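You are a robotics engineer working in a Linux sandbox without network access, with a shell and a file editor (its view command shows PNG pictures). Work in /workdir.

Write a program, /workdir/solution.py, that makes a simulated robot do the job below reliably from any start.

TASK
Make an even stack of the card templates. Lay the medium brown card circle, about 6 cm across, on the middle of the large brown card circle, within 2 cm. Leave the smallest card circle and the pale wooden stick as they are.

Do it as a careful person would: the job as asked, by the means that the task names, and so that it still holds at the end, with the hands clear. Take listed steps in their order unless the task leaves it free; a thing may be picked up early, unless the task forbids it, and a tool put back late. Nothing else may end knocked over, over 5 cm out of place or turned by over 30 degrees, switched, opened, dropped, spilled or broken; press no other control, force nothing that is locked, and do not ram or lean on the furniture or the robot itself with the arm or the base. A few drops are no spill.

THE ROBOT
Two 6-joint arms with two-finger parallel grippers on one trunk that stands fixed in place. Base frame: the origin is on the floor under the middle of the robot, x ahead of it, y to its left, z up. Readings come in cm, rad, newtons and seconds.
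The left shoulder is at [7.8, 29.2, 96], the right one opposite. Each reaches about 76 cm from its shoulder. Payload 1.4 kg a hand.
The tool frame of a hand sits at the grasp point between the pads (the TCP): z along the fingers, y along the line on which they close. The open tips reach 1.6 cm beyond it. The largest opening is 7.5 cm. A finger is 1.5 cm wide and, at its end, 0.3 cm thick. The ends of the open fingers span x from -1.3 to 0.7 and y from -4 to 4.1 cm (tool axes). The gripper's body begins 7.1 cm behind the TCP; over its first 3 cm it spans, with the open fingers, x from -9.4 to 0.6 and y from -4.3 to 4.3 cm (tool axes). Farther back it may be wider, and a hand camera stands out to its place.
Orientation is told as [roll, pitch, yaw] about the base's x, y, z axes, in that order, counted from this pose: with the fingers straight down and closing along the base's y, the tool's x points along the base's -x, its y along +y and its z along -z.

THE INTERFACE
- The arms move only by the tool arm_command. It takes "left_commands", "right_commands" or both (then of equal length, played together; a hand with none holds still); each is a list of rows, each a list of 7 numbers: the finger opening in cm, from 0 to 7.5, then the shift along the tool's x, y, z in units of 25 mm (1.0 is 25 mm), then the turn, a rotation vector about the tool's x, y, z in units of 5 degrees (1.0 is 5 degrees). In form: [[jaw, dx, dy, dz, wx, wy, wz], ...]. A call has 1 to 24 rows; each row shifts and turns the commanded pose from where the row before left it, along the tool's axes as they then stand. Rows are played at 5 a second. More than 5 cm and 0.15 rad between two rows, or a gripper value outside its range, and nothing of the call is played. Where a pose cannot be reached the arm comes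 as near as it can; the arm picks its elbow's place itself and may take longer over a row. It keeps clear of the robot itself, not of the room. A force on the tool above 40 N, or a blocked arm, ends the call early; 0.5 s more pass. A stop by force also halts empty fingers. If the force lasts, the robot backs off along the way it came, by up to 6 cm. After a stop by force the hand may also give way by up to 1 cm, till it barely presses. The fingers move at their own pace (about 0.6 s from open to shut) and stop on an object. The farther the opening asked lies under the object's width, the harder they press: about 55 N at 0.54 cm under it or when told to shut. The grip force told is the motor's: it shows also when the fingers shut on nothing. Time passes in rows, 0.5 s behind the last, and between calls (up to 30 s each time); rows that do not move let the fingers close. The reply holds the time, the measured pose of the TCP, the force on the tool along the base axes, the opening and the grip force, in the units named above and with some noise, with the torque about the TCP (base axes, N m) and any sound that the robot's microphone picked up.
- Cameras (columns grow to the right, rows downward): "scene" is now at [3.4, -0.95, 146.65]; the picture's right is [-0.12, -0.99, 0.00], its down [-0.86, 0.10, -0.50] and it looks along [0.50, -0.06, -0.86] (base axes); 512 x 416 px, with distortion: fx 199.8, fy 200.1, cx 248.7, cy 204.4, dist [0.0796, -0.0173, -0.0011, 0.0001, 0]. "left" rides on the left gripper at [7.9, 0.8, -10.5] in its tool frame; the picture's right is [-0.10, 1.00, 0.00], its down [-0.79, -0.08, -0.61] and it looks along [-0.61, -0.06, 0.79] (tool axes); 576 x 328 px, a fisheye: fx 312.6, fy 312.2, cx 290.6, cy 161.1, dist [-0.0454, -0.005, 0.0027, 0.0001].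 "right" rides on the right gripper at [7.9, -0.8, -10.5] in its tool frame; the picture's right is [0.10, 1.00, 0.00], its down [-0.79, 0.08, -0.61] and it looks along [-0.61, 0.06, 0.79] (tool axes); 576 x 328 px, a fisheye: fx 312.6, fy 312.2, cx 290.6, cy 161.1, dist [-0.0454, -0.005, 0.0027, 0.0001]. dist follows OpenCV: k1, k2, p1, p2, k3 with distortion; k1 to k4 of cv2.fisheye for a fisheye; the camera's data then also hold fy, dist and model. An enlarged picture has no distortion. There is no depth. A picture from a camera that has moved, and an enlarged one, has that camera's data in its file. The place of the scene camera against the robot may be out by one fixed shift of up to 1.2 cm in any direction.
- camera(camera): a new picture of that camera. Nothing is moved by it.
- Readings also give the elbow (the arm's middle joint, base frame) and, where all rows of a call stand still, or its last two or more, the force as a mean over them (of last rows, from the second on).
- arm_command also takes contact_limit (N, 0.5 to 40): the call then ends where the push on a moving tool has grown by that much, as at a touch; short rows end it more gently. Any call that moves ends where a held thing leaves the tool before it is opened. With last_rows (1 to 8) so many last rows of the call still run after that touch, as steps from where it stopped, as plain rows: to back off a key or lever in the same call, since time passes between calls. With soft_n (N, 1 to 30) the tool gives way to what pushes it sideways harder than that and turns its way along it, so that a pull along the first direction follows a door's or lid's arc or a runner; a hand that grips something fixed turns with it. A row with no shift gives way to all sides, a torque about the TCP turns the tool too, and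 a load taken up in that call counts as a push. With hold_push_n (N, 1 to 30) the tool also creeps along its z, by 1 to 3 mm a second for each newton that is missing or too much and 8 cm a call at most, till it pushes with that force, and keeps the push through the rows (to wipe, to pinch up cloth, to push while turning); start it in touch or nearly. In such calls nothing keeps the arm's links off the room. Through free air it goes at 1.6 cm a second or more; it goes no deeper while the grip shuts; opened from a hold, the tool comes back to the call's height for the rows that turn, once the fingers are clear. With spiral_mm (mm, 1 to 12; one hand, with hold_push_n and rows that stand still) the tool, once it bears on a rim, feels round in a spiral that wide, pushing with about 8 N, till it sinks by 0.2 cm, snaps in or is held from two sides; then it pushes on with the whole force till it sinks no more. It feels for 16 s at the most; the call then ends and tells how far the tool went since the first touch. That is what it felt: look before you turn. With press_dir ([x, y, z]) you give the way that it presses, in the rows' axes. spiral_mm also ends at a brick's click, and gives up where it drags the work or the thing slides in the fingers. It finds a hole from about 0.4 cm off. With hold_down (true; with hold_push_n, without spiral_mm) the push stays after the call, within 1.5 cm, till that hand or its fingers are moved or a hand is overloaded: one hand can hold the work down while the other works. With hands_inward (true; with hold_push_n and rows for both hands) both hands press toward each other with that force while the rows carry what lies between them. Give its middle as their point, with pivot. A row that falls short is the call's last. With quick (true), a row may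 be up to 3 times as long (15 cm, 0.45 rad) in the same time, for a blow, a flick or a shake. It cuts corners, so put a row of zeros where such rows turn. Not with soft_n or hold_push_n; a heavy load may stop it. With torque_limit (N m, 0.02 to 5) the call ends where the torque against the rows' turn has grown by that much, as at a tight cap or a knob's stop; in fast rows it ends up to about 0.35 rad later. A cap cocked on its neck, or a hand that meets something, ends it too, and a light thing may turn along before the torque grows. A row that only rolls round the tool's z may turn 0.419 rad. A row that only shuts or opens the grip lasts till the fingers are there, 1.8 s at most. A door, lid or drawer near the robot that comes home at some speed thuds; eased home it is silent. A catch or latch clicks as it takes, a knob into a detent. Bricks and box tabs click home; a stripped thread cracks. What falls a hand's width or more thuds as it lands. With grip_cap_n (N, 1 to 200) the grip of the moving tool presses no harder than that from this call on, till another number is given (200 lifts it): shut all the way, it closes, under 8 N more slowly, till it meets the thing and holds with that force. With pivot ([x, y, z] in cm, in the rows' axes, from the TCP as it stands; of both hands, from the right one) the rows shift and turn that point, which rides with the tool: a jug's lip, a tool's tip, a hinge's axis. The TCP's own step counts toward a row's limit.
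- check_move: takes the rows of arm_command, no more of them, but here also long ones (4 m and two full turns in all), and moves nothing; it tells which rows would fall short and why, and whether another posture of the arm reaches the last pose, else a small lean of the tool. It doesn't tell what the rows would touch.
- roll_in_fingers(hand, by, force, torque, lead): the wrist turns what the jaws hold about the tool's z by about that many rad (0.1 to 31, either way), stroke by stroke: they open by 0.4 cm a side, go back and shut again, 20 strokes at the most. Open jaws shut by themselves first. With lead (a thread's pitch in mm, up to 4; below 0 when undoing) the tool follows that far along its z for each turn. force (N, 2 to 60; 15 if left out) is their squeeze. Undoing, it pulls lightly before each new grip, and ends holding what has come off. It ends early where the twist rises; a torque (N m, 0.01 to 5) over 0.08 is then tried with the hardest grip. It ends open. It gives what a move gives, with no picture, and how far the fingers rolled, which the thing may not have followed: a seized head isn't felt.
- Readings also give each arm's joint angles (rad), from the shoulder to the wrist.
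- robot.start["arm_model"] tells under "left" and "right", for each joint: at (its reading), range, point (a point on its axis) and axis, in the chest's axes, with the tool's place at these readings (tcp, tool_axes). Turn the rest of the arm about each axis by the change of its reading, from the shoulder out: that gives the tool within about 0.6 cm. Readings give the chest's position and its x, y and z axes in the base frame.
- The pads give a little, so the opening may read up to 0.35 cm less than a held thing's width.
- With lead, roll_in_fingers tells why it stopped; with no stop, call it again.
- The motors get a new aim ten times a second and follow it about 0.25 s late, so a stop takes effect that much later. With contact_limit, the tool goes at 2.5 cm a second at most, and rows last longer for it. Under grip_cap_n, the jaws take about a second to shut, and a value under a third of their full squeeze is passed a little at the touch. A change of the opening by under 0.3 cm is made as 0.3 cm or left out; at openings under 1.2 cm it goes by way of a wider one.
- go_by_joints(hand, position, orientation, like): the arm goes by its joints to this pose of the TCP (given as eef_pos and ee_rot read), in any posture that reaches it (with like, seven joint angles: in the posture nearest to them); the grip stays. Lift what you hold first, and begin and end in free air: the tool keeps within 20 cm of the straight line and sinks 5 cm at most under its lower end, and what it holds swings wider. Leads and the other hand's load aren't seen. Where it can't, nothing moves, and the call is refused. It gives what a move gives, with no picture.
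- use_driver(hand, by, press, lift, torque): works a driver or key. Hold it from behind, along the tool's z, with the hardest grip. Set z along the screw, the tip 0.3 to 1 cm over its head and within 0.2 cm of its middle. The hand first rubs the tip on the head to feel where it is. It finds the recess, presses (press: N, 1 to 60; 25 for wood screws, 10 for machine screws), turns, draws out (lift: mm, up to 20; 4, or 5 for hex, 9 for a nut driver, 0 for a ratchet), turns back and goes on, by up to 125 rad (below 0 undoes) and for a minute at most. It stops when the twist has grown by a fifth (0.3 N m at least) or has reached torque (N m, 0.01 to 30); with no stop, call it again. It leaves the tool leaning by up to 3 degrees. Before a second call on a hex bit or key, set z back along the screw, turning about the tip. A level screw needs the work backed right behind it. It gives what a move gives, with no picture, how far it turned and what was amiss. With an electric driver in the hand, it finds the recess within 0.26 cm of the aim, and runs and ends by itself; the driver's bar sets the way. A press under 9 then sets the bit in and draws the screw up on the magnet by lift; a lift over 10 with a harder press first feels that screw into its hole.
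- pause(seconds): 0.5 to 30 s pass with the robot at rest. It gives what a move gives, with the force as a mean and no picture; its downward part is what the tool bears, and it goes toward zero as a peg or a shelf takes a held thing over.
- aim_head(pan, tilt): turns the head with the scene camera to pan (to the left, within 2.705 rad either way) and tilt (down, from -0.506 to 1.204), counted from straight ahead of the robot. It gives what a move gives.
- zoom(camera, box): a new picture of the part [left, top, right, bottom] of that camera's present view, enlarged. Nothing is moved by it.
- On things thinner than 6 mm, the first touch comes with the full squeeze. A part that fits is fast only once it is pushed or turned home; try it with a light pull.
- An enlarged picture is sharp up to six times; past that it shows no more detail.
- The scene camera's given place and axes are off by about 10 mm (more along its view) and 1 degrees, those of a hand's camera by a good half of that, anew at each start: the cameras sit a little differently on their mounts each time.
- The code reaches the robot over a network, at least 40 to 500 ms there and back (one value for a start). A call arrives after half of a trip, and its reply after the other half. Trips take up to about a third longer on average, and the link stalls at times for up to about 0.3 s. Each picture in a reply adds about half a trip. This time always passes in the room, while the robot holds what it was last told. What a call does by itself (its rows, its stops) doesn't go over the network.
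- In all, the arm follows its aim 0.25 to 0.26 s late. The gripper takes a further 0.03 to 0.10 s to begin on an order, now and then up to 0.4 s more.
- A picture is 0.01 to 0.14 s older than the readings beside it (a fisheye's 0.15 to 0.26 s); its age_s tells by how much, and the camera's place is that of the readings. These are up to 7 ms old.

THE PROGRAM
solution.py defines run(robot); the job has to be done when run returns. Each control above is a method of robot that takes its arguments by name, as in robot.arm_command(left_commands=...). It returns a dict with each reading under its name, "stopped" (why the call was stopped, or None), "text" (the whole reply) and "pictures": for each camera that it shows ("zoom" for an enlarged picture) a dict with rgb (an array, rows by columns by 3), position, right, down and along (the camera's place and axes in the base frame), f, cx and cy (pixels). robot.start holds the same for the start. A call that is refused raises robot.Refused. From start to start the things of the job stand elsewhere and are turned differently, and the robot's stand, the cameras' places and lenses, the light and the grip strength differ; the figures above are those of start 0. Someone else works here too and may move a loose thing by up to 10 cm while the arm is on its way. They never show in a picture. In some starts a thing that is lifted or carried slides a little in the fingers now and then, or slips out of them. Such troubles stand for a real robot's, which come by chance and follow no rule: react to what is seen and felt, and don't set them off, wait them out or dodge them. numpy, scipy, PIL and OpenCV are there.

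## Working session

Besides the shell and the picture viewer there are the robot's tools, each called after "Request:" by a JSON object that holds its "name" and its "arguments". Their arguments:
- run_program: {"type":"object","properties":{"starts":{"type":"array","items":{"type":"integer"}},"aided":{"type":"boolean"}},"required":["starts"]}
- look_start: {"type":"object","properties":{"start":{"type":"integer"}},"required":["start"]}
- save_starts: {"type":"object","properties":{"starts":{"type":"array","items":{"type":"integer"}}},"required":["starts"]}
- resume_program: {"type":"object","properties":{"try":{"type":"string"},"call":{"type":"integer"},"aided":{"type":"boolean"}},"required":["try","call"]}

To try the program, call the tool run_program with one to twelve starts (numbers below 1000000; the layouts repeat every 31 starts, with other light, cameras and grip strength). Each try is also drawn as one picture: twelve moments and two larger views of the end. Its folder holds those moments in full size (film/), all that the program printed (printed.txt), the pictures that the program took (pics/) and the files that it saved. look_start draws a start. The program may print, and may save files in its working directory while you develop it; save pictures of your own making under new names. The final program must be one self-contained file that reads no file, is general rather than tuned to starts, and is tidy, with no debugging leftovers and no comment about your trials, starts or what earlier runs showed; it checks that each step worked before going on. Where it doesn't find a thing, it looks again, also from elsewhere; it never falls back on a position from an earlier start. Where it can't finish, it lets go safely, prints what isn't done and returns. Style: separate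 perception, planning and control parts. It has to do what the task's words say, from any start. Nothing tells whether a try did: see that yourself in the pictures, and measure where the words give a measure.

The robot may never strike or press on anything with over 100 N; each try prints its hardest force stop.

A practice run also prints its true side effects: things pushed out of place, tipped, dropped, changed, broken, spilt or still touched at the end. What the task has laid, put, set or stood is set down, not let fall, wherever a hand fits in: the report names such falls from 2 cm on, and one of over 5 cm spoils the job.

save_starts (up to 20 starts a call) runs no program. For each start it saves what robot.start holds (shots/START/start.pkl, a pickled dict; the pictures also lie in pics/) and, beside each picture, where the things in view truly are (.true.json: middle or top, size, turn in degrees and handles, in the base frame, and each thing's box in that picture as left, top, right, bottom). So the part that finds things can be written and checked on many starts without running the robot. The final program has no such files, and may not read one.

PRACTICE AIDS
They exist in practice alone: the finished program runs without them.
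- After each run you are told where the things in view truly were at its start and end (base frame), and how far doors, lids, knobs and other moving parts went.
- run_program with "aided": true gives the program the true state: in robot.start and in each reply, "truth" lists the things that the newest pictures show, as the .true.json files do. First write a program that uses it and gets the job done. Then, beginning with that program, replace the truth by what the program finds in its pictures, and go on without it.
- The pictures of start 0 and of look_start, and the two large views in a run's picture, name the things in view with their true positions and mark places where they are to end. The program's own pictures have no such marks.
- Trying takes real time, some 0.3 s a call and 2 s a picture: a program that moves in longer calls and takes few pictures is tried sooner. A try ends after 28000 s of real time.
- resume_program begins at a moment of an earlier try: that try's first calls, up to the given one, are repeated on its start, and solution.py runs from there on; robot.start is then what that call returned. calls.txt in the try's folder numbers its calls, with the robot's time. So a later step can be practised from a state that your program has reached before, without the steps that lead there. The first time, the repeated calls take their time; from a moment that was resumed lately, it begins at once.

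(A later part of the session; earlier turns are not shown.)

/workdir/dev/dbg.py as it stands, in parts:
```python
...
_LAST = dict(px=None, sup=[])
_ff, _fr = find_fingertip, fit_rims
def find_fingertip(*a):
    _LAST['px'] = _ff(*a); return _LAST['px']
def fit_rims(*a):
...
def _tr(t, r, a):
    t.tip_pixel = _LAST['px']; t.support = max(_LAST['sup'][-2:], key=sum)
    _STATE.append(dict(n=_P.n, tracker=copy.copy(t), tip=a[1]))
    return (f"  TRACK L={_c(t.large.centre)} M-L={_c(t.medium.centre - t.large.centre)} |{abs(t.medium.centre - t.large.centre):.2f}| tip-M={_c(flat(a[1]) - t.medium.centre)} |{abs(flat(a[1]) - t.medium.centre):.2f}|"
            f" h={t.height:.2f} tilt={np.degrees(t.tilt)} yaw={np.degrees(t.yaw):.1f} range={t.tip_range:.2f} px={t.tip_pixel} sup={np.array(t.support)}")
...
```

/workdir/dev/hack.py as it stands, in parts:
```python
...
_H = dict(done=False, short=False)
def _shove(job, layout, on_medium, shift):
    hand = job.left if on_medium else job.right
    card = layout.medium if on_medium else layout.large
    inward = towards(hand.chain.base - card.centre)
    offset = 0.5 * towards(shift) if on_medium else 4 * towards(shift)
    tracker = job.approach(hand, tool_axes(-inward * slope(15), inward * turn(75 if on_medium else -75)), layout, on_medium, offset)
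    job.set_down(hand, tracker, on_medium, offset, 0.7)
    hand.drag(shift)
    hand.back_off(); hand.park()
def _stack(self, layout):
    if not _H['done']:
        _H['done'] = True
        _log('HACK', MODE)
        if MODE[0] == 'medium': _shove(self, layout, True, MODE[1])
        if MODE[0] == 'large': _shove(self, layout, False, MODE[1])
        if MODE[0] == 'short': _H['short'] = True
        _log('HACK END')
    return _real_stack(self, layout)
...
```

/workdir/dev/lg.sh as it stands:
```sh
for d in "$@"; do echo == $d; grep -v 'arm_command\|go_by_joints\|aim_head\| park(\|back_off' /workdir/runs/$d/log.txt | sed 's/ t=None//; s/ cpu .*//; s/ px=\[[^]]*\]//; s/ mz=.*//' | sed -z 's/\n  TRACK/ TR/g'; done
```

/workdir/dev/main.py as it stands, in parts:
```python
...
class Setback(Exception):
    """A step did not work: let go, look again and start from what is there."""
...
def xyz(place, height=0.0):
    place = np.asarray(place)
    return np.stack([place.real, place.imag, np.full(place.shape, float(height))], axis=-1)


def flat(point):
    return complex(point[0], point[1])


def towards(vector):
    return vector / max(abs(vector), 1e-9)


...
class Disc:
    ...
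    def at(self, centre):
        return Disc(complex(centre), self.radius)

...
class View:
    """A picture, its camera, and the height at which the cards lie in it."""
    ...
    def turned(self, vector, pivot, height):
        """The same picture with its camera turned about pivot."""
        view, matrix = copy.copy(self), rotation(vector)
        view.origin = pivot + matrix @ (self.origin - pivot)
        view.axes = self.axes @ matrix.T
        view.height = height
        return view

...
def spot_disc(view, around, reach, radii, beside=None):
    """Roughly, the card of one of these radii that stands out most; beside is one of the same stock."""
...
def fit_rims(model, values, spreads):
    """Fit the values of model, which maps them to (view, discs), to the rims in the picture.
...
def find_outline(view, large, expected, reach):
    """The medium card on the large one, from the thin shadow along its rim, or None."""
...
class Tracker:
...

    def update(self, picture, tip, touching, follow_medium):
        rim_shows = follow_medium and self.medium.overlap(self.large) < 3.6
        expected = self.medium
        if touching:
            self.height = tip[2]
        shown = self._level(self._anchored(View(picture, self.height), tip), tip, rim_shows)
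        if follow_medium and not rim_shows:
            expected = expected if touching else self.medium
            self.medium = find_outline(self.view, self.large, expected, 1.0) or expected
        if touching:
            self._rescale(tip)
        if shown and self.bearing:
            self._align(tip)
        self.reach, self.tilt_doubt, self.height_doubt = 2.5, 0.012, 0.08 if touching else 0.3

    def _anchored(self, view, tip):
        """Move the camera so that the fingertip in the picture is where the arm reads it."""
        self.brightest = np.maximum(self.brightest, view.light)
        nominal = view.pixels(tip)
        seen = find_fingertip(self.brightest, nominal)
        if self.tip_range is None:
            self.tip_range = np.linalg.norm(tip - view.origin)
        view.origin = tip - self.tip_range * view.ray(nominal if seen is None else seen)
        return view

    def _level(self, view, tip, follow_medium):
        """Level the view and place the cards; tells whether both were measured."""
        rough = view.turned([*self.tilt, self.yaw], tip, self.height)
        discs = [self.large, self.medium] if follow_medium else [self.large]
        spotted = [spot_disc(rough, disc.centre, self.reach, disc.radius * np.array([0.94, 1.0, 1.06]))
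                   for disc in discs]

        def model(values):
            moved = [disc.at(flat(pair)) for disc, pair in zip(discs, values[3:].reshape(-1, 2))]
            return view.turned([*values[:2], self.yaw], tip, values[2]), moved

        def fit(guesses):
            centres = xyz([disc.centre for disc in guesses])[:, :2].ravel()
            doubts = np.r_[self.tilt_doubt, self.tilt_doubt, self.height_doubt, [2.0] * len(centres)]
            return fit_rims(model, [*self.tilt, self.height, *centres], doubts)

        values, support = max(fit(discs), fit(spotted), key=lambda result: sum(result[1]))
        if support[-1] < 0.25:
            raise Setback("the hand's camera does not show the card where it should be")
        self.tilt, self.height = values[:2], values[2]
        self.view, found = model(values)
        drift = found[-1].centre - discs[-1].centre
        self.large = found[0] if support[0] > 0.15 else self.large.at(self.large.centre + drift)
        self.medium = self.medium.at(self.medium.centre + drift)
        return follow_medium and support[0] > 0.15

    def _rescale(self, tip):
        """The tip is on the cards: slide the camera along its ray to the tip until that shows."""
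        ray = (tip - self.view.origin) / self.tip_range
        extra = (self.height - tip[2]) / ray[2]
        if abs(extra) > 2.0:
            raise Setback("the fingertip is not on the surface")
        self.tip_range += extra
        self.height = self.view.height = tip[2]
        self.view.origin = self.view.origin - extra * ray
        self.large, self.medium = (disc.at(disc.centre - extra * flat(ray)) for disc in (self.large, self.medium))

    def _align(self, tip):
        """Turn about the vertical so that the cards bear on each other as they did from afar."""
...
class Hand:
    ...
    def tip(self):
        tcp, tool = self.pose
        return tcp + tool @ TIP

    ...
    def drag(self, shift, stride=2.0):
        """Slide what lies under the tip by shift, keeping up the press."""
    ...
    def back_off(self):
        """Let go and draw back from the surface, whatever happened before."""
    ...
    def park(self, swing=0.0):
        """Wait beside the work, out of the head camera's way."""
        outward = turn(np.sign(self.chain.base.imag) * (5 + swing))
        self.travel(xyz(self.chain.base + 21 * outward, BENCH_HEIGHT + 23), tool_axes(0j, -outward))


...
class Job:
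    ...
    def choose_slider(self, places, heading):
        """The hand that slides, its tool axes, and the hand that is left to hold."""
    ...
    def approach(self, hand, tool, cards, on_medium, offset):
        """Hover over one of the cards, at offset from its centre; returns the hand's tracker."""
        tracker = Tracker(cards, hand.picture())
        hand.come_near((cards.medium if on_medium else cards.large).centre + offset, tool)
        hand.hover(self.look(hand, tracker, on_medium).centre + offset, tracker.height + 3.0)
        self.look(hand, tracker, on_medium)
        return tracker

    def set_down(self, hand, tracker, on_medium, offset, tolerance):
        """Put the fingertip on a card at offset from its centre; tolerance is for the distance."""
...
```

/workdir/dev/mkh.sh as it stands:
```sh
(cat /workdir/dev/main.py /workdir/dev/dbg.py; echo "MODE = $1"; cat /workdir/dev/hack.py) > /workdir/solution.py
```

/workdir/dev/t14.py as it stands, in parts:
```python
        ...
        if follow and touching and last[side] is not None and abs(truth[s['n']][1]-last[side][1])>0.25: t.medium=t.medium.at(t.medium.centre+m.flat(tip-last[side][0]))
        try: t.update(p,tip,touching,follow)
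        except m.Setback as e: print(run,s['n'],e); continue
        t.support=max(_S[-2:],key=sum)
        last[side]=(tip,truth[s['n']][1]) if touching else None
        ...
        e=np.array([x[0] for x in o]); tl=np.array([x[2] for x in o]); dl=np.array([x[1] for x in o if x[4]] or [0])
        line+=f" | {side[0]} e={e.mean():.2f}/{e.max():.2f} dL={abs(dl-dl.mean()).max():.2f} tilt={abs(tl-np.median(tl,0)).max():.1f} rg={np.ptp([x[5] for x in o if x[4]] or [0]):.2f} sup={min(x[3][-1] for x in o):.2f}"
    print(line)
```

```bash
cd /workdir; python dev/pv.py runs/032_start32 v0.png 218 220 229 263; bash dev/lg.sh 032_start32 | grep -v check_move | cut -c1-200 | sed -n '/\[214\]/,/\[257\]/p'
```

```text
   [214] zoom TRUE L=(30.80,-17.80) M-L=(4.80,4.60) |6.65|
   find_outline (34.18,-15.80)
SURVEY L=(29.28,-20.25) r=8.20 M-L=(4.90,4.45) r=3.00
 stack(.)
   can_press left ['(35.52,-14.58)', '(30.62,-19.03)'] z=[-0.2  -0.54 -0.82] x=[-0.95  0.3   0.04] -> True
 approach(left, ., ., True, (1.34,1.21))
   [216] camera TRUE L=(30.80,-17.80) M-L=(4.80,4.60) |6.65|
left come_near((35.52,-14.58), .)
   [218] camera TRUE L=(30.80,-17.80) M-L=(4.80,4.60) |6.65|
   find_outline None TR L=(30.91,-14.63) M-L=(4.90,4.45) |6.62| tip-M=(2.00,1.91) |2.76| h=75.64 tilt=[1.07 1.49] yaw=0.0 range=14.32 sup=[0.33]
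   [220] camera TRUE L=(30.80,-17.80) M-L=(4.80,4.60) |6.65|
   find_outline None TR L=(30.45,-14.85) M-L=(4.90,4.45) |6.62| tip-M=(1.41,1.49) |2.05| h=76.25 tilt=[-1.36  1.4 ] yaw=0.0 range=14.32 sup=[0.35]
   [221] zoom TRUE L=(30.80,-17.80) M-L=(4.80,4.60) |6.65|
   has_changed False
 set_down(left, ., True, (1.34,1.21), 0.50)
left land((36.69,-9.19), 76.25, 3.00)
   [229] camera TRUE L=(30.80,-17.70) M-L=(4.90,4.50) |6.65|
   find_outline None TR L=(31.49,-17.31) M-L=(3.88,6.87) |7.89| tip-M=(1.15,1.77) |2.11| h=75.15 tilt=[-3.08 -2.27] yaw=0.0 range=14.27 sup=[0.57]
 slide_to_middle(left, right, .)
   holder_options 103 options
   can_press right ['(28.44,-22.71)'] z=[ 0.03  0.06 -1.  ] x=[-0.05  1.    0.06] -> True
 approach(right, ., ., False, (-3.05,-5.40))
   [231] camera TRUE L=(30.80,-17.80) M-L=(4.90,4.60) |6.72|
right come_near((28.44,-22.71), .)
   [233] camera TRUE L=(30.80,-17.80) M-L=(4.90,4.60) |6.72| TR L=(31.36,-17.68) M-L=(3.88,6.87) |7.89| tip-M=(-7.08,-12.83) |14.65| h=75.45 tilt=[-0.88 -0.29] yaw=0.0 range=14.37 sup=[0.49]
   [235] camera TRUE L=(30.80,-17.80) M-L=(4.90,4.60) |6.72| TR L=(30.94,-17.61) M-L=(3.88,6.87) |7.89| tip-M=(-6.54,-12.36) |13.98| h=75.57 tilt=[-0.27  0.15] yaw=0.0 range=14.37 sup=[0.52]
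 set_down(right, ., False, (-3.05,-5.40), 0.70)
right land((27.89,-23.01), 75.57, 3.00)
   [242] camera TRUE L=(30.80,-17.80) M-L=(4.90,4.60) |6.72| TR L=(30.58,-17.18) M-L=(3.88,6.87) |7.89| tip-M=(-6.58,-12.80) |14.39| h=75.50 tilt=[8.35 1.49] yaw=0.0 range=13.13 sup=[0.45]
right press(6.00)
left drag(0, 2.00)
   [244] camera TRUE L=(30.80,-17.80) M-L=(4.90,4.60) |6.72| TR L=(31.32,-17.32) M-L=(5.13,4.66) |6.93| tip-M=(0.07,4.00) |4.00| h=75.15 tilt=[-4.18 -0.9 ] yaw=-0.8 range=13.70 sup=[0.46 0.37]
PRINT Setback: the fingertip has slipped off the medium card.
right lift(2.00)
left lift(2.00)
   [257] camera TRUE L=(30.70,-17.80) M-L=(5.00,4.60) |6.79|
```

View /workdir/v0.png

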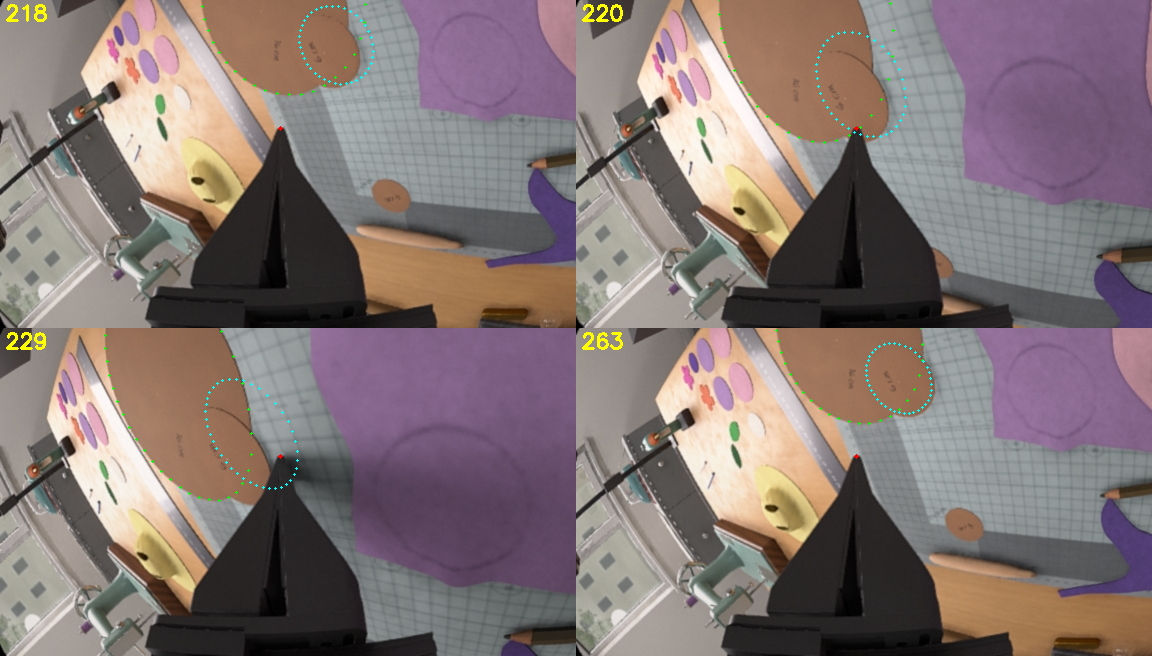

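```bash
cd /workdir; cp dev/main.py dev/main_v5.py; python - <<'EOF'
p='dev/main.py'; s=open(p).read()
a=s.index("    def update(self, picture, tip, touching, follow_medium):")
b=s.index("    def _anchored(self")
s=s[:a]+'''    def update(self, picture, tip, touching, follow_medium):
        overlap = self.medium.overlap(self.large)
        sticks_out = follow_medium and overlap < 2 * self.medium.radius - 0.8
        rim_shows = follow_medium and overlap < 3.6
        if touching:
            self.height = tip[2]
        discs = [self.large, self.medium] if sticks_out else [self.large]
        found, support = self._level(self._anchored(View(picture, self.height), tip), tip, discs)
        leader = 1 if rim_shows else 0
        if support[leader] < 0.25:
            raise Setback("the hand's camera does not show the card where it should be")
        drift = found[leader].centre - discs[leader].centre
        self.large = found[0] if support[0] > 0.15 else self.large.at(self.large.centre + drift)
        if rim_shows or not (follow_medium and touching):
            self.medium = self.medium.at(self.medium.centre + drift)
        if follow_medium and not rim_shows:
            self.medium = find_outline(self.view, self.large, self.medium, 1.0) or self.medium
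        if touching:
            self._rescale(tip)
        if self.bearing and rim_shows and support[0] > 0.15:
            self._align(tip)
        self.reach, self.tilt_doubt, self.height_doubt = 2.5, 0.012, 0.08 if touching else 0.3

'''+s[b:]
a=s.index("    def _level(self")
b=s.index("    def _rescale(self")
s=s[:a]+'''    def _level(self, view, tip, discs):
        """Level the view by these discs; returns them as found, and the share of each rim that shows."""
        def model(values):
            moved = [disc.at(flat(pair)) for disc, pair in zip(discs, values[3:].reshape(-1, 2))]
            return view.turned([*values[:2], self.yaw], tip, values[2]), moved

        def fit(centres):
            doubts = np.r_[self.tilt_doubt, self.tilt_doubt, self.height_doubt, [2.0] * 2 * len(discs)]
            return fit_rims(model, [*self.tilt, self.height, *xyz(centres)[:, :2].ravel()], doubts)

        rough = view.turned([*self.tilt, self.yaw], tip, self.height)
        expected = np.array([disc.centre for disc in discs])
        spotted = np.array([spot_disc(rough, disc.centre, self.reach, disc.radius * np.array([0.94, 1, 1.06])).centre
                            for disc in discs])
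        guesses = [expected, spotted]
        if abs((spotted - expected)[0] - (spotted - expected)[-1]) > 1.0:
            guesses += [expected + shift for shift in spotted - expected]
        values, support = max(map(fit, guesses), key=lambda result: sum(result[1]))
        self.tilt, self.height = values[:2], values[2]
        self.view, found = model(values)
        return found, support

'''+s[b:]
open(p,'w').write(s)
p='dev/t14.py'; s=open(p).read()
s=s.replace("        try: t.update(","        _S.clear()\n        try: t.update(").replace("max(_S[-2:],key=sum)","max(_S,key=sum)").replace("min(x[3][-1] for x in o)","min(max(x[3]) for x in o)")
open(p,'w').write(s)
p='dev/dbg.py'; s=open(p).read()
s=s.replace("    _LAST['px'] = _ff(*a); return","    _LAST['sup'] = []; _LAST['px'] = _ff(*a); return").replace("max(_LAST['sup'][-2:], key=sum)","max(_LAST['sup'], key=sum)")
open(p,'w').write(s)
EOF
python dev/t14.py main runs/032_start32 -v | cut -c1-130 | sed -n '16,18p;30,52p'
R=$(ls -d runs/02[7-9]* runs/03*)
echo $R | tr ' ' '\n' | OMP_NUM_THREADS=1 xargs -P 2 -n 1 python dev/t14.py main | sort
```

```text
86 left e=0.12 dL=0.67+0.75j tip-M=2.01+1.64j h=74.98 rg=14.23 [-3.05 -2.43] [0.36 0.61]
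89 left e=0.16 dL=0.63+0.62j tip-M=2.02+1.88j h=74.96 rg=14.25 [-3.44 -1.86] [0.4  0.53]
111 left e=0.16 dL=0.71+0.66j tip-M=0.10+5.92j h=75.22 rg=14.40 [-2.6 -2. ] [0.43 0.88]
175 left e=0.10 dL=0.85+0.72j tip-M=0.79+4.60j h=75.66 rg=14.40 [-3.36 -1.13] [0.44 0.43]
177 left e=0.20 dL=0.48+0.81j tip-M=1.49+0.98j h=75.62 rg=14.40 [-3.65 -1.2 ] [0.41 0.52]
185 left e=0.18 dL=0.69+0.67j tip-M=1.23+1.09j h=75.26 rg=14.10 [-3.6  -1.42] [0.43 0.45]
189 right e=0.00 dL=0.45+0.38j tip-M=-9.62-9.07j h=75.63 rg=14.41 [-0.31  0.03] [0.53]
191 right e=0.00 dL=0.14+0.31j tip-M=-9.40-8.65j h=75.74 rg=14.41 [-0.27  0.13] [0.47]
218 left e=0.19 dL=0.87+0.86j tip-M=1.20+4.18j h=75.20 rg=14.32 [-3.05 -1.28] [0.42 0.42]
220 left e=0.28 dL=0.38+0.78j tip-M=0.53+3.65j h=75.49 rg=14.32 [-3.45 -1.51] [0.47 0.47]
229 left e=0.16 dL=0.57+0.48j tip-M=0.07+4.12j h=75.15 rg=13.80 [-3.63 -1.55] [0.54 0.37]
233 right e=0.00 dL=0.54+0.26j tip-M=-7.07-12.96j h=75.51 rg=14.37 [-0.37 -0.26] [0.5]
235 right e=0.00 dL=0.18+0.18j tip-M=-6.58-12.35j h=75.58 rg=14.37 [-0.39 -0.19] [0.52]
242 right e=0.00 dL=0.11+0.05j tip-M=-6.90-12.23j h=75.50 rg=14.20 [-0.27  0.22] [0.42]
244 left e=0.17 dL=0.59+0.50j tip-M=0.02+4.08j h=75.15 rg=13.79 [-4.09 -0.99] [0.44 0.36]
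263 left e=0.23 dL=1.05+0.75j tip-M=1.17+4.31j h=75.24 rg=14.37 [-2.92 -1.32] [0.42 0.42]
265 left e=0.18 dL=0.58+0.73j tip-M=1.51+1.21j h=75.55 rg=14.37 [-3.45 -1.31] [0.4  0.51]
274 left e=0.21 dL=0.64+0.67j tip-M=1.43+0.97j h=75.26 rg=13.99 [-3.75 -1.47] [0.42 0.46]
278 right e=0.00 dL=0.49+0.52j tip-M=-9.49-9.26j h=75.62 rg=14.40 [-0.6  -0.03] [0.51]
280 right e=0.00 dL=0.21+0.30j tip-M=-8.27-7.94j h=75.56 rg=14.40 [-0.81  0.27] [0.51]
287 right e=0.00 dL=0.23+0.02j tip-M=-9.13-8.75j h=75.58 rg=14.57 [-1.09  0.83] [0.46]
289 left e=0.12 dL=0.74+0.58j tip-M=1.43+0.99j h=75.26 rg=13.98 [-3.84 -1.65] [0.39 0.44]
293 left e=0.19 dL=0.54+0.66j tip-M=1.45+0.83j h=75.27 rg=14.05 [-4.22 -1.51] [0.47]
297 left e=0.22 dL=0.59+0.66j tip-M=1.46+0.76j h=75.26 rg=14.22 [-4.46 -0.9 ] [0.44]
032_start32  | r e=0.00/0.00 dL=0.16 tilt=1.3 rg=0.44 sup=0.42 | l e=0.29/1.19 dL=0.75 tilt=1.4 rg=0.63 sup=0.42
027_start12  | l e=0.13/0.30 dL=0.30 tilt=0.7 rg=0.27 sup=0.38 | r e=0.00/0.00 dL=0.19 tilt=0.3 rg=0.18 sup=0.42
027_start3   | l e=0.23/0.33 dL=0.36 tilt=0.8 rg=0.39 sup=0.54 | r e=0.00/0.00 dL=0.06 tilt=0.3 rg=0.02 sup=0.44
027_start5   | l e=0.18/0.34 dL=0.30 tilt=1.0 rg=0.34 sup=0.60 | r e=0.00/0.00 dL=0.00 tilt=0.3 rg=0.00 sup=0.49
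027_start8   | l e=0.09/0.16 dL=0.27 tilt=0.8 rg=0.43 sup=0.57 | r e=0.00/0.00 dL=0.00 tilt=0.2 rg=0.00 sup=0.44
028_start0   | l e=0.11/0.25 dL=0.25 tilt=0.7 rg=0.64 sup=0.58 | r e=0.00/0.00 dL=0.00 tilt=0.4 rg=0.00 sup=0.47
028_start12  | l e=0.08/0.25 dL=0.23 tilt=0.7 rg=0.38 sup=0.51 | r e=0.00/0.00 dL=0.00 tilt=0.1 rg=0.00 sup=0.62
028_start13  | l e=0.13/0.24 dL=0.26 tilt=0.3 rg=0.37 sup=0.57 | r e=0.00/0.00 dL=0.00 tilt=0.7 rg=0.00 sup=0.47
028_start15  | l e=0.10/0.34 dL=0.26 tilt=0.4 rg=0.53 sup=0.58 | r e=0.00/0.00 dL=0.00 tilt=0.3 rg=0.00 sup=0.48
029_start10  | l e=0.08/0.18 dL=0.31 tilt=0.4 rg=0.52 sup=0.57 | r e=0.00/0.00 dL=0.06 tilt=0.1 rg=0.00 sup=0.44
029_start14  | l e=0.21/0.36 dL=0.26 tilt=0.5 rg=0.44 sup=0.61 | r e=0.00/0.00 dL=0.00 tilt=0.3 rg=0.00 sup=0.48
029_start33  | l e=0.28/0.44 dL=0.57 tilt=0.7 rg=0.24 sup=0.43 | r e=0.00/0.00 dL=0.00 tilt=0.1 rg=0.00 sup=0.50
029_start9   | l e=0.16/0.30 dL=0.36 tilt=0.9 rg=0.50 sup=0.54 | r e=0.00/0.00 dL=0.00 tilt=0.3 rg=0.00 sup=0.48
030_start40  | l e=0.11/0.29 dL=0.31 tilt=0.8 rg=0.51 sup=0.58 | r e=0.00/0.00 dL=0.45 tilt=1.7 rg=0.20 sup=0.48
030_start43  | l e=0.15/0.28 dL=0.29 tilt=0.6 rg=0.45 sup=0.53 | r e=0.00/0.00 dL=0.08 tilt=0.5 rg=0.04 sup=0.50
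031_start31  | l e=0.12/0.23 dL=0.38 tilt=0.8 rg=0.66 sup=0.62 | r e=0.00/0.00 dL=0.00 tilt=0.7 rg=0.00 sup=0.46
031_start36  | l e=0.16/0.42 dL=0.80 tilt=1.5 rg=0.48 sup=0.56 | r e=0.00/0.00 dL=0.00 tilt=0.0 rg=0.00 sup=0.49
032_start32  | r e=0.00/0.00 dL=0.16 tilt=1.3 rg=0.44 sup=0.42 | l e=0.29/1.19 dL=0.75 tilt=1.4 rg=0.63 sup=0.42
032_start38  | r e=0.00/0.00 dL=0.08 tilt=0.8 rg=0.12 sup=0.47 | l e=0.37/0.82 dL=0.52 tilt=2.5 rg=0.23 sup=0.42
```

```bash
cd /workdir; python - <<'EOF'
p='dev/hack.py'; s=open(p).read()
a=s.index("def _shove"); b=s.index("def _stack")
s=s[:a]+'''def _shove(job, layout, on_medium, legs):
    card = layout.medium if on_medium else layout.large
    shift = sum(legs)
    offset = 0.5 * towards(shift) if on_medium else 4 * towards(shift)
    hand, tool, _ = job.choose_slider([card.centre + offset, card.centre + offset + shift], towards(shift))
    tracker = job.approach(hand, tool, layout, on_medium, offset)
    job.set_down(hand, tracker, on_medium, offset, 0.7)
    for leg in legs: hand.drag(leg)
    hand.back_off(); hand.park()
'''+s[b:]
open(p,'w').write(s)
EOF
bash dev/mkh.sh "('medium', [-1.2-5.4j, 0.8-5j])"; python -c "import solution"
```

```text
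(no output)
```

Request:
{"name": "run_program", "arguments": {"starts": [62,63], "aided": true}}

```text
start 62: the program ran to its end; ended at 209 s after 150 calls; force stops 0; side effects: none; picture: runs/033_start62/film.png
truly, at the start (base frame, cm): medium card circle middle [55.5, -0.7, 75.3], its own corners [[53.3, 1.5, 75.3], [53.3, -2.8, 75.3], [57.7, -2.8, 75.3], [57.7, 1.5, 75.3]], 100% lying open; large card circle middle [43.0, -10.0, 75.3], its own corners [[37.3, -4.3, 75.3], [37.3, -15.7, 75.3], [48.7, -15.7, 75.3], [48.7, -4.3, 75.3]], 100% lying open; wooden stuffing stick middle [61.3, -8.5, 75.9], turned 71.0 degrees; small card circle middle [59.6, -6.1, 75.3], its own corners [[58.2, -4.7, 75.3], [58.2, -7.5, 75.3], [60.9, -7.5, 75.3], [60.9, -4.7, 75.3]], 100% lying open; lilac felt sheet middle [41.4, 11.4, 75.4], its own corners [[31.8, 22.4, 75.3], [29.7, 0.8, 75.1], [50.6, -1.7, 75.4], [49.8, 24.8, 75.4]], 100% lying open; pink felt sheet middle [42.2, 22.8, 75.4], its own corners [[30.7, 31.0, 75.1], [29.6, 17.8, 75.1], [49.0, 10.4, 75.5], [52.0, 37.1, 75.2]], 100% lying open; cutting mat middle [49.6, 5.6, 75.1], turned -90.0 degrees; short pencil middle [54.5, 9.5, 75.7], turned -78.0 degrees; pink felt circle middle [32.8, -33.0, 75.1], its own corners [[30.7, -30.9, 75.1], [30.7, -35.1, 75.1], [34.9, -35.1, 75.1], [34.9, -30.9, 75.1]], 100% lying open; metal ruler middle [46.2, -23.2, 75.1], turned 14.0 degrees; purple felt offcut middle [60.6, 17.2, 75.5], its own corners [[57.3, 27.8, 75.4], [55.4, 7.1, 75.4], [67.5, 3.7, 75.4], [60.2, 30.2, 75.3]], 100% lying open; pink felt circle middle [40.0, -32.5, 75.1], its own corners [[37.9, -30.4, 75.1], [37.9, -34.6, 75.1], [42.1, -34.6, 75.1], [42.1, -30.4, 75.1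]], 100% lying open; blue felt offcut middle [47.1, 41.2, 75.1], its own corners [[37.6, 36.6, 75.1], [35.5, 31.8, 75.1], [53.6, 33.7, 75.1], [54.7, 59.1, 75.1]], 100% lying open; doll leg middle [57.4, 34.6, 77.1], turned to -0.0 degrees (shut -12.0, open 85.0); lilac felt circle middle [32.8, -40.0, 75.1], its own corners [[30.7, -37.9, 75.1], [30.7, -42.1, 75.1], [34.9, -42.1, 75.1], [34.9, -37.9, 75.1]], 100% lying open; small white felt dot middle [46.5, -33.5, 75.1], its own corners [[45.1, -32.1, 75.1], [45.1, -34.9, 75.1], [47.9, -34.9, 75.1], [47.9, -32.1, 75.1]], 100% lying open
truly, at the end (base frame, cm): medium card circle middle [42.6, -9.3, 75.4], its own corners [[40.1, -7.6, 75.4], [40.9, -11.8, 75.4], [45.1, -11.0, 75.4], [44.4, -6.8, 75.4]], 100% lying open; large card circle middle [42.5, -9.6, 75.3], its own corners [[36.4, -4.3, 75.3], [37.2, -15.7, 75.3], [48.6, -14.9, 75.3], [47.8, -3.5, 75.3]], 100% lying open; wooden stuffing stick middle [61.3, -8.4, 75.9], turned 71.0 degrees; small card circle middle [59.6, -6.1, 75.3], its own corners [[58.2, -4.7, 75.3], [58.2, -7.5, 75.3], [60.9, -7.5, 75.3], [60.9, -4.7, 75.3]], 100% lying open; pink felt circle middle [32.8, -33.0, 75.1], its own corners [[30.7, -30.9, 75.1], [30.7, -35.1, 75.1], [34.9, -35.1, 75.1], [34.9, -30.9, 75.1]], 100% lying open; lilac felt circle middle [32.8, -40.0, 75.1], its own corners [[30.7, -37.9, 75.1], [30.7, -42.1, 75.1], [34.9, -42.1, 75.1], [34.9, -37.9, 75.1]], 100% lying open; pink felt circle middle [40.0, -32.5, 75.1], its own corners [[37.9, -30.4, 75.1], [37.9, -34.6, 75.1], [42.1, -34.6, 75.1], [42.1, -30.4, 75.1]], 100% lying open; small purple felt dot middle [32.0, -46.0, 75.1], its own corners [[30.6, -44.6, 75.1], [30.6, -47.4, 75.1], [33.4, -47.4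, 75.1], [33.4, -44.6, 75.1]], 100% lying open; lilac felt circle middle [40.0, -39.5, 75.1], its own corners [[37.9, -37.4, 75.1], [37.9, -41.6, 75.1], [42.1, -41.6, 75.1], [42.1, -37.4, 75.1]], 100% lying open; pink felt sheet middle [42.2, 22.8, 75.4], its own corners [[30.7, 31.0, 75.1], [29.6, 17.8, 75.1], [49.0, 10.4, 75.5], [52.0, 37.1, 75.2]], 100% lying open; coral felt flower middle [38.8, -46.8, 75.1], its own corners [[37.1, -44.5, 75.1], [36.0, -47.7, 75.1], [41.6, -47.7, 75.1], [40.5, -44.5, 75.1]], 100% lying open; small white felt dot middle [46.5, -33.5, 75.1], its own corners [[45.1, -32.1, 75.1], [45.1, -34.9, 75.1], [47.9, -34.9, 75.1], [47.9, -32.1, 75.1]], 100% lying open; pink felt flower middle [33.0, -52.0, 75.1], its own corners [[31.3, -49.7, 75.1], [30.2, -52.9, 75.1], [35.8, -52.9, 75.1], [34.7, -49.7, 75.1]], 100% lying open; metal ruler middle [46.2, -23.2, 75.1], turned 14.0 degrees; blue felt offcut middle [47.1, 41.2, 75.1], its own corners [[37.6, 36.6, 75.1], [35.5, 31.8, 75.1], [53.6, 33.7, 75.1], [54.7, 59.1, 75.1]], 100% lying open; light felt leaf middle [46.5, -42.0, 75.1], its own corners [[45.2, -39.5, 75.1], [45.8, -43.4, 75.1], [47.8, -44.5, 75.1], [47.2, -40.6, 75.1]], 100% lying open
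truly, parts that move: doll leg turns from -12 (shut) to 85 (open) degrees: -0 at the start, -0 to -0 on the way, -0 at the end; near doll arm turns from -40 (shut) to 170 (open) degrees: 0 at the start, 0 to 0 on the way, 0 at the end; doll ear turns from -60 (shut) to 60 (open) degrees: 0.1 at the start, 0.1 to 0.1 on the way, 0.1 at the end; compass leg turns from 8 (shut) to 90 (open) degrees: 48.1 at the start, 48.1 to 48.1 on the way, 48.1 at the end
Setback: the left hand cannot reach that far.
Setback: there is no room to hold the large card.
The medium card lies 0.4 cm from the middle of the large one.

start 63: the program ran to its end; ended at 142 s after 145 calls; force stops 0; side effects: none; picture: runs/033_start63/film.png
truly, at the start (base frame, cm): medium card circle middle [45.5, -5.7, 75.3], its own corners [[43.3, -3.5, 75.3], [43.3, -7.8, 75.3], [47.6, -7.8, 75.3], [47.7, -3.5, 75.3]], 100% lying open; large card circle middle [33.0, -15.0, 75.3], its own corners [[27.3, -9.3, 75.3], [27.3, -20.7, 75.3], [38.7, -20.7, 75.3], [38.7, -9.3, 75.3]], 100% lying open; wooden stuffing stick middle [54.2, -9.8, 75.9], turned 89.0 degrees; small card circle middle [49.6, -11.1, 75.3], its own corners [[48.2, -9.7, 75.3], [48.2, -12.5, 75.3], [50.9, -12.5, 75.3], [50.9, -9.7, 75.3]], 100% lying open; lilac felt sheet middle [31.4, 6.4, 75.4], its own corners [[21.8, 17.4, 75.3], [19.7, -4.2, 75.1], [40.6, -6.7, 75.4], [39.8, 19.8, 75.4]], 100% lying open; pink felt sheet middle [32.2, 17.8, 75.4], its own corners [[20.7, 26.0, 75.1], [19.6, 12.8, 75.1], [39.0, 5.4, 75.5], [42.0, 32.1, 75.2]], 100% lying open; cutting mat middle [39.6, 0.6, 75.1], turned -90.0 degrees; short pencil middle [44.5, 4.5, 75.7], turned -78.0 degrees; metal ruler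 middle [36.1, -28.3, 75.1], turned 14.0 degrees; purple felt offcut middle [50.6, 12.2, 75.5], its own corners [[47.3, 22.8, 75.4], [45.4, 2.1, 75.4], [57.5, -1.3, 75.4], [50.2, 25.2, 75.3]], 100% lying open; doll leg middle [47.4, 29.6, 77.1], turned to -0.0 degrees (shut -12.0, open 85.0); drawing compass middle [55.1, 14.9, 75.7], turned -90.0 degrees; pink felt circle middle [30.0, -37.5, 75.1], its own corners [[27.9, -35.4, 75.1], [27.9, -39.6, 75.1], [32.1, -39.6, 75.1], [32.1, -35.4, 75.1]], 100% lying open; blue felt offcut middle [37.1, 36.1, 75.1], its own corners [[27.6, 31.6, 75.1], [25.5, 26.8, 75.1], [43.6, 28.7, 75.1], [44.7, 54.1, 75.1]], 100% lying open; pink felt circle middle [22.8, -38.0, 75.1], its own corners [[20.7, -35.9, 75.1], [20.7, -40.1, 75.1], [24.9, -40.1, 75.1], [24.9, -35.9, 75.1]], 100% lying open; small white felt dot middle [36.5, -38.5, 75.1], its own corners [[35.1, -37.1, 75.1], [35.1, -39.9, 75.1], [37.9, -39.9, 75.1], [37.9, -37.1, 75.1]], 100% lying open
truly, at the end (base frame, cm): medium card circle middle [33.0, -14.7, 75.4], its own corners [[30.3, -13.3, 75.4], [31.6, -17.4, 75.4], [35.7, -16.1, 75.4], [34.4, -12.0, 75.4]], 100% lying open; large card circle middle [33.1, -14.8, 75.3], its own corners [[27.4, -9.1, 75.3], [27.4, -20.5, 75.3], [38.8, -20.6, 75.3], [38.9, -9.1, 75.3]], 100% lying open; wooden stuffing stick middle [54.2, -9.8, 75.9], turned 89.0 degrees; small card circle middle [49.6, -11.1, 75.3], its own corners [[48.2, -9.8, 75.3], [48.3, -12.6, 75.3], [51.0, -12.5, 75.3], [50.9, -9.7, 75.3]], 100% lying open; pink felt circle middle [30.0, -37.5, 75.1], its own corners [[27.9, -35.4, 75.1], [27.9, -39.6, 75.1], [32.1, -39.6, 75.1], [32.1, -35.4, 75.1]], 100% lying open; pink felt circle middle [22.8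, -38.0, 75.1], its own corners [[20.7, -35.9, 75.1], [20.7, -40.1, 75.1], [24.9, -40.1, 75.1], [24.9, -35.9, 75.1]], 100% lying open; metal ruler middle [36.1, -28.3, 75.1], turned 14.0 degrees; blue felt offcut middle [37.1, 36.1, 75.1], its own corners [[27.6, 31.6, 75.1], [25.5, 26.8, 75.1], [43.6, 28.7, 75.1], [44.7, 54.1, 75.1]], 100% lying open; small white felt dot middle [36.5, -38.5, 75.1], its own corners [[35.1, -37.1, 75.1], [35.1, -39.9, 75.1], [37.9, -39.9, 75.1], [37.9, -37.1, 75.1]], 100% lying open; lilac felt circle middle [30.0, -44.5, 75.1], its own corners [[27.9, -42.4, 75.1], [27.9, -46.6, 75.1], [32.1, -46.6, 75.1], [32.1, -42.4, 75.1]], 100% lying open; doll ear middle [49.6, 48.9, 97.4], turned to 0.1 degrees (shut -60.0, open 60.0); lilac felt circle middle [22.8, -45.0, 75.1], its own corners [[20.7, -42.9, 75.1], [20.7, -47.1, 75.1], [24.9, -47.1, 75.1], [24.9, -42.9, 75.1]], 100% lying open; pink felt sheet middle [32.2, 17.8, 75.4], its own corners [[20.7, 26.0, 75.1], [19.6, 12.8, 75.1], [39.0, 5.4, 75.5], [42.0, 32.1, 75.2]], 100% lying open; rolled felt strip middle [35.7, 46.9, 76.3], its own corners [[37.3, 46.2, 77.4], [36.4, 45.6, 75.2], [34.5, 48.0, 75.4], [35.3, 48.6, 77.5]], 30% lying open; near doll arm middle [46.5, 44.5, 81.7], turned to 0.0 degrees (shut -40.0, open 170.0); doll leg middle [47.4, 29.6, 77.1], turned to -0.0 degrees (shut -12.0, open 85.0)
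truly, parts that move: doll leg turns from -12 (shut) to 85 (open) degrees: -0 at the start, -0 to -0 on the way, -0 at the end; doll ear turns from -60 (shut) to 60 (open) degrees: 0.1 at the start, 0.1 to 0.1 on the way, 0.1 at the end; near doll arm turns from -40 (shut) to 170 (open) degrees: 0 at the start, 0 to 0 on the way, 0 at the end; compass leg turns from 8 (shut) to 90 (open) degrees: 48.1 at the start, 48.1 to 48.1 on the way, 48.1 at the end
Setback: the hand's camera does not show the card where it should be.
Setback: there is no room to hold the large card.
The medium card lies 0.2 cm from the middle of the large one.
```

```bash
cd /workdir; for d in 033_start62 033_start63; do bash dev/lg.sh $d | grep  "PRINT\|SURVEY\|can_press\|holder_opt\|plan_route\|HACK\|==" | cut -c1-200; done
```

```text
== 033_start62
SURVEY L=(42.54,-11.42) r=8.38 M-L=(13.07,9.48) r=3.09
HACK ('medium', [(-1.2-5.4j), (0.8-5j)])
   can_press left ['(55.59,-2.43)', '(55.19,-12.83)'] z=[ 0.43 -0.53 -0.73] x=[-0.87 -0.46 -0.19] -> True
HACK END
   plan_route (11.61,7.91) (10.15,6.34) (10.00,3.40) (2.12,1.32)
   can_press left ['(57.73,-0.61)', '(56.27,-2.18)', '(54.81,-3.75)', '(44.66,-10.09)'] z=[ 0.31 -0.57 -0.76] x=[-0.59  0.51 -0.63] -> True
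PRINT Setback: the left hand cannot reach that far.
SURVEY L=(42.54,-11.43) r=8.38 M-L=(12.39,-0.76) r=3.12
   plan_route (12.18,-0.80) (11.97,-0.84) (10.45,1.69) (2.51,-0.18)
   can_press right ['(57.45,-12.37)', '(57.24,-12.40)', '(57.02,-12.44)', '(45.06,-11.61)'] z=[ 0.27  0.19 -0.95] x=[-0.34 -0.9  -0.28] -> True
   holder_options 0 options
PRINT Setback: there is no room to hold the large card.
SURVEY L=(41.95,-11.23) r=8.38 M-L=(9.28,1.37) r=3.13
   can_press left ['(53.15,-9.58)', '(43.86,-10.95)'] z=[ 0.34 -0.53 -0.77] x=[-0.48  0.61 -0.63] -> True
   holder_options 12 options
   can_press right ['(36.37,-12.88)'] z=[ 0.39  0.21 -0.9 ] x=[-0.25  0.96  0.11] -> True
SURVEY L=(42.03,-10.97) r=8.37 M-L=(0.15,0.35) r=3.13
PRINT The medium card lies 0.4 cm from the middle of the large one.
== 033_start63
SURVEY L=(33.36,-15.44) r=8.18 M-L=(12.71,9.35) r=3.02
HACK ('medium', [(-1.2-5.4j), (0.8-5j)])
   can_press left ['(46.05,-6.59)', '(45.65,-16.99)'] z=[ 0.23 -0.49 -0.84] x=[-0.88 -0.47  0.03] -> True
HACK END
   plan_route (11.32,7.77) (9.92,6.20) (9.77,3.26) (2.05,1.28)
   can_press left ['(48.12,-4.81)', '(46.73,-6.38)', '(45.34,-7.95)', '(35.41,-14.16)'] z=[ 0.06 -0.57 -0.82] x=[-0.66  0.59 -0.46] -> True
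PRINT Setback: the hand's camera does not show the card where it should be.
SURVEY L=(33.35,-15.45) r=8.18 M-L=(12.04,-1.40) r=3.05
   plan_route (11.83,-1.52) (11.62,-1.63) (10.28,1.00) (2.43,-0.34)
   can_press right ['(47.83,-17.19)', '(47.61,-17.31)', '(47.40,-17.43)', '(35.78,-15.79)'] z=[-0.15  0.07 -0.99] x=[-0.41 -0.91 -0.01] -> False
   can_press right ['(47.83,-17.19)', '(47.61,-17.31)', '(47.40,-17.43)', '(35.78,-15.79)'] z=[-0.12  0.03 -0.99] x=[-0.41 -0.91  0.02] -> False
   can_press right ['(47.83,-17.19)', '(47.61,-17.31)', '(47.40,-17.43)', '(35.78,-15.79)'] z=[ 0.1   0.05 -0.99] x=[-0.41 -0.91 -0.09] -> True
   holder_options 3 options
   can_press left ['(27.70,-10.22)'] z=[ 0.35 -0.26 -0.9 ] x=[0.82 0.54 0.16] -> False
   can_press left ['(27.70,-10.22)'] z=[ 0.25 -0.18 -0.95] x=[0.83 0.55 0.11] -> False
   can_press left ['(29.26,-8.75)'] z=[ 0.24 -0.37 -0.9 ] x=[0.95 0.27 0.14] -> False
   can_press left ['(27.70,-10.22)'] z=[ 0.35 -0.26 -0.9 ] x=[0.82 0.54 0.16] -> False
   can_press left ['(27.70,-10.22)'] z=[ 0.25 -0.18 -0.95] x=[0.83 0.55 0.11] -> False
   can_press left ['(29.26,-8.75)'] z=[ 0.24 -0.37 -0.9 ] x=[0.95 0.27 0.14] -> False
PRINT Setback: there is no room to hold the large card.
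SURVEY L=(33.34,-15.43) r=8.18 M-L=(9.00,0.54) r=3.04
   can_press left ['(44.18,-14.78)', '(35.18,-15.32)'] z=[ 0.06 -0.62 -0.78] x=[-0.45  0.68 -0.58] -> True
   holder_options 40 options
   can_press right ['(27.86,-16.69)'] z=[ 0.4   0.18 -0.9 ] x=[-0.28  0.96  0.07] -> False
   can_press right ['(27.86,-16.69)'] z=[ 0.4   0.18 -0.9 ] x=[ 0.71 -0.68  0.18] -> False
   can_press right ['(27.86,-16.69)'] z=[ 0.28  0.13 -0.95] x=[-0.28  0.96  0.04] -> True
SURVEY L=(33.48,-15.25) r=8.17 M-L=(-0.10,0.20) r=3.04
PRINT The medium card lies 0.2 cm from the middle of the large one.
```

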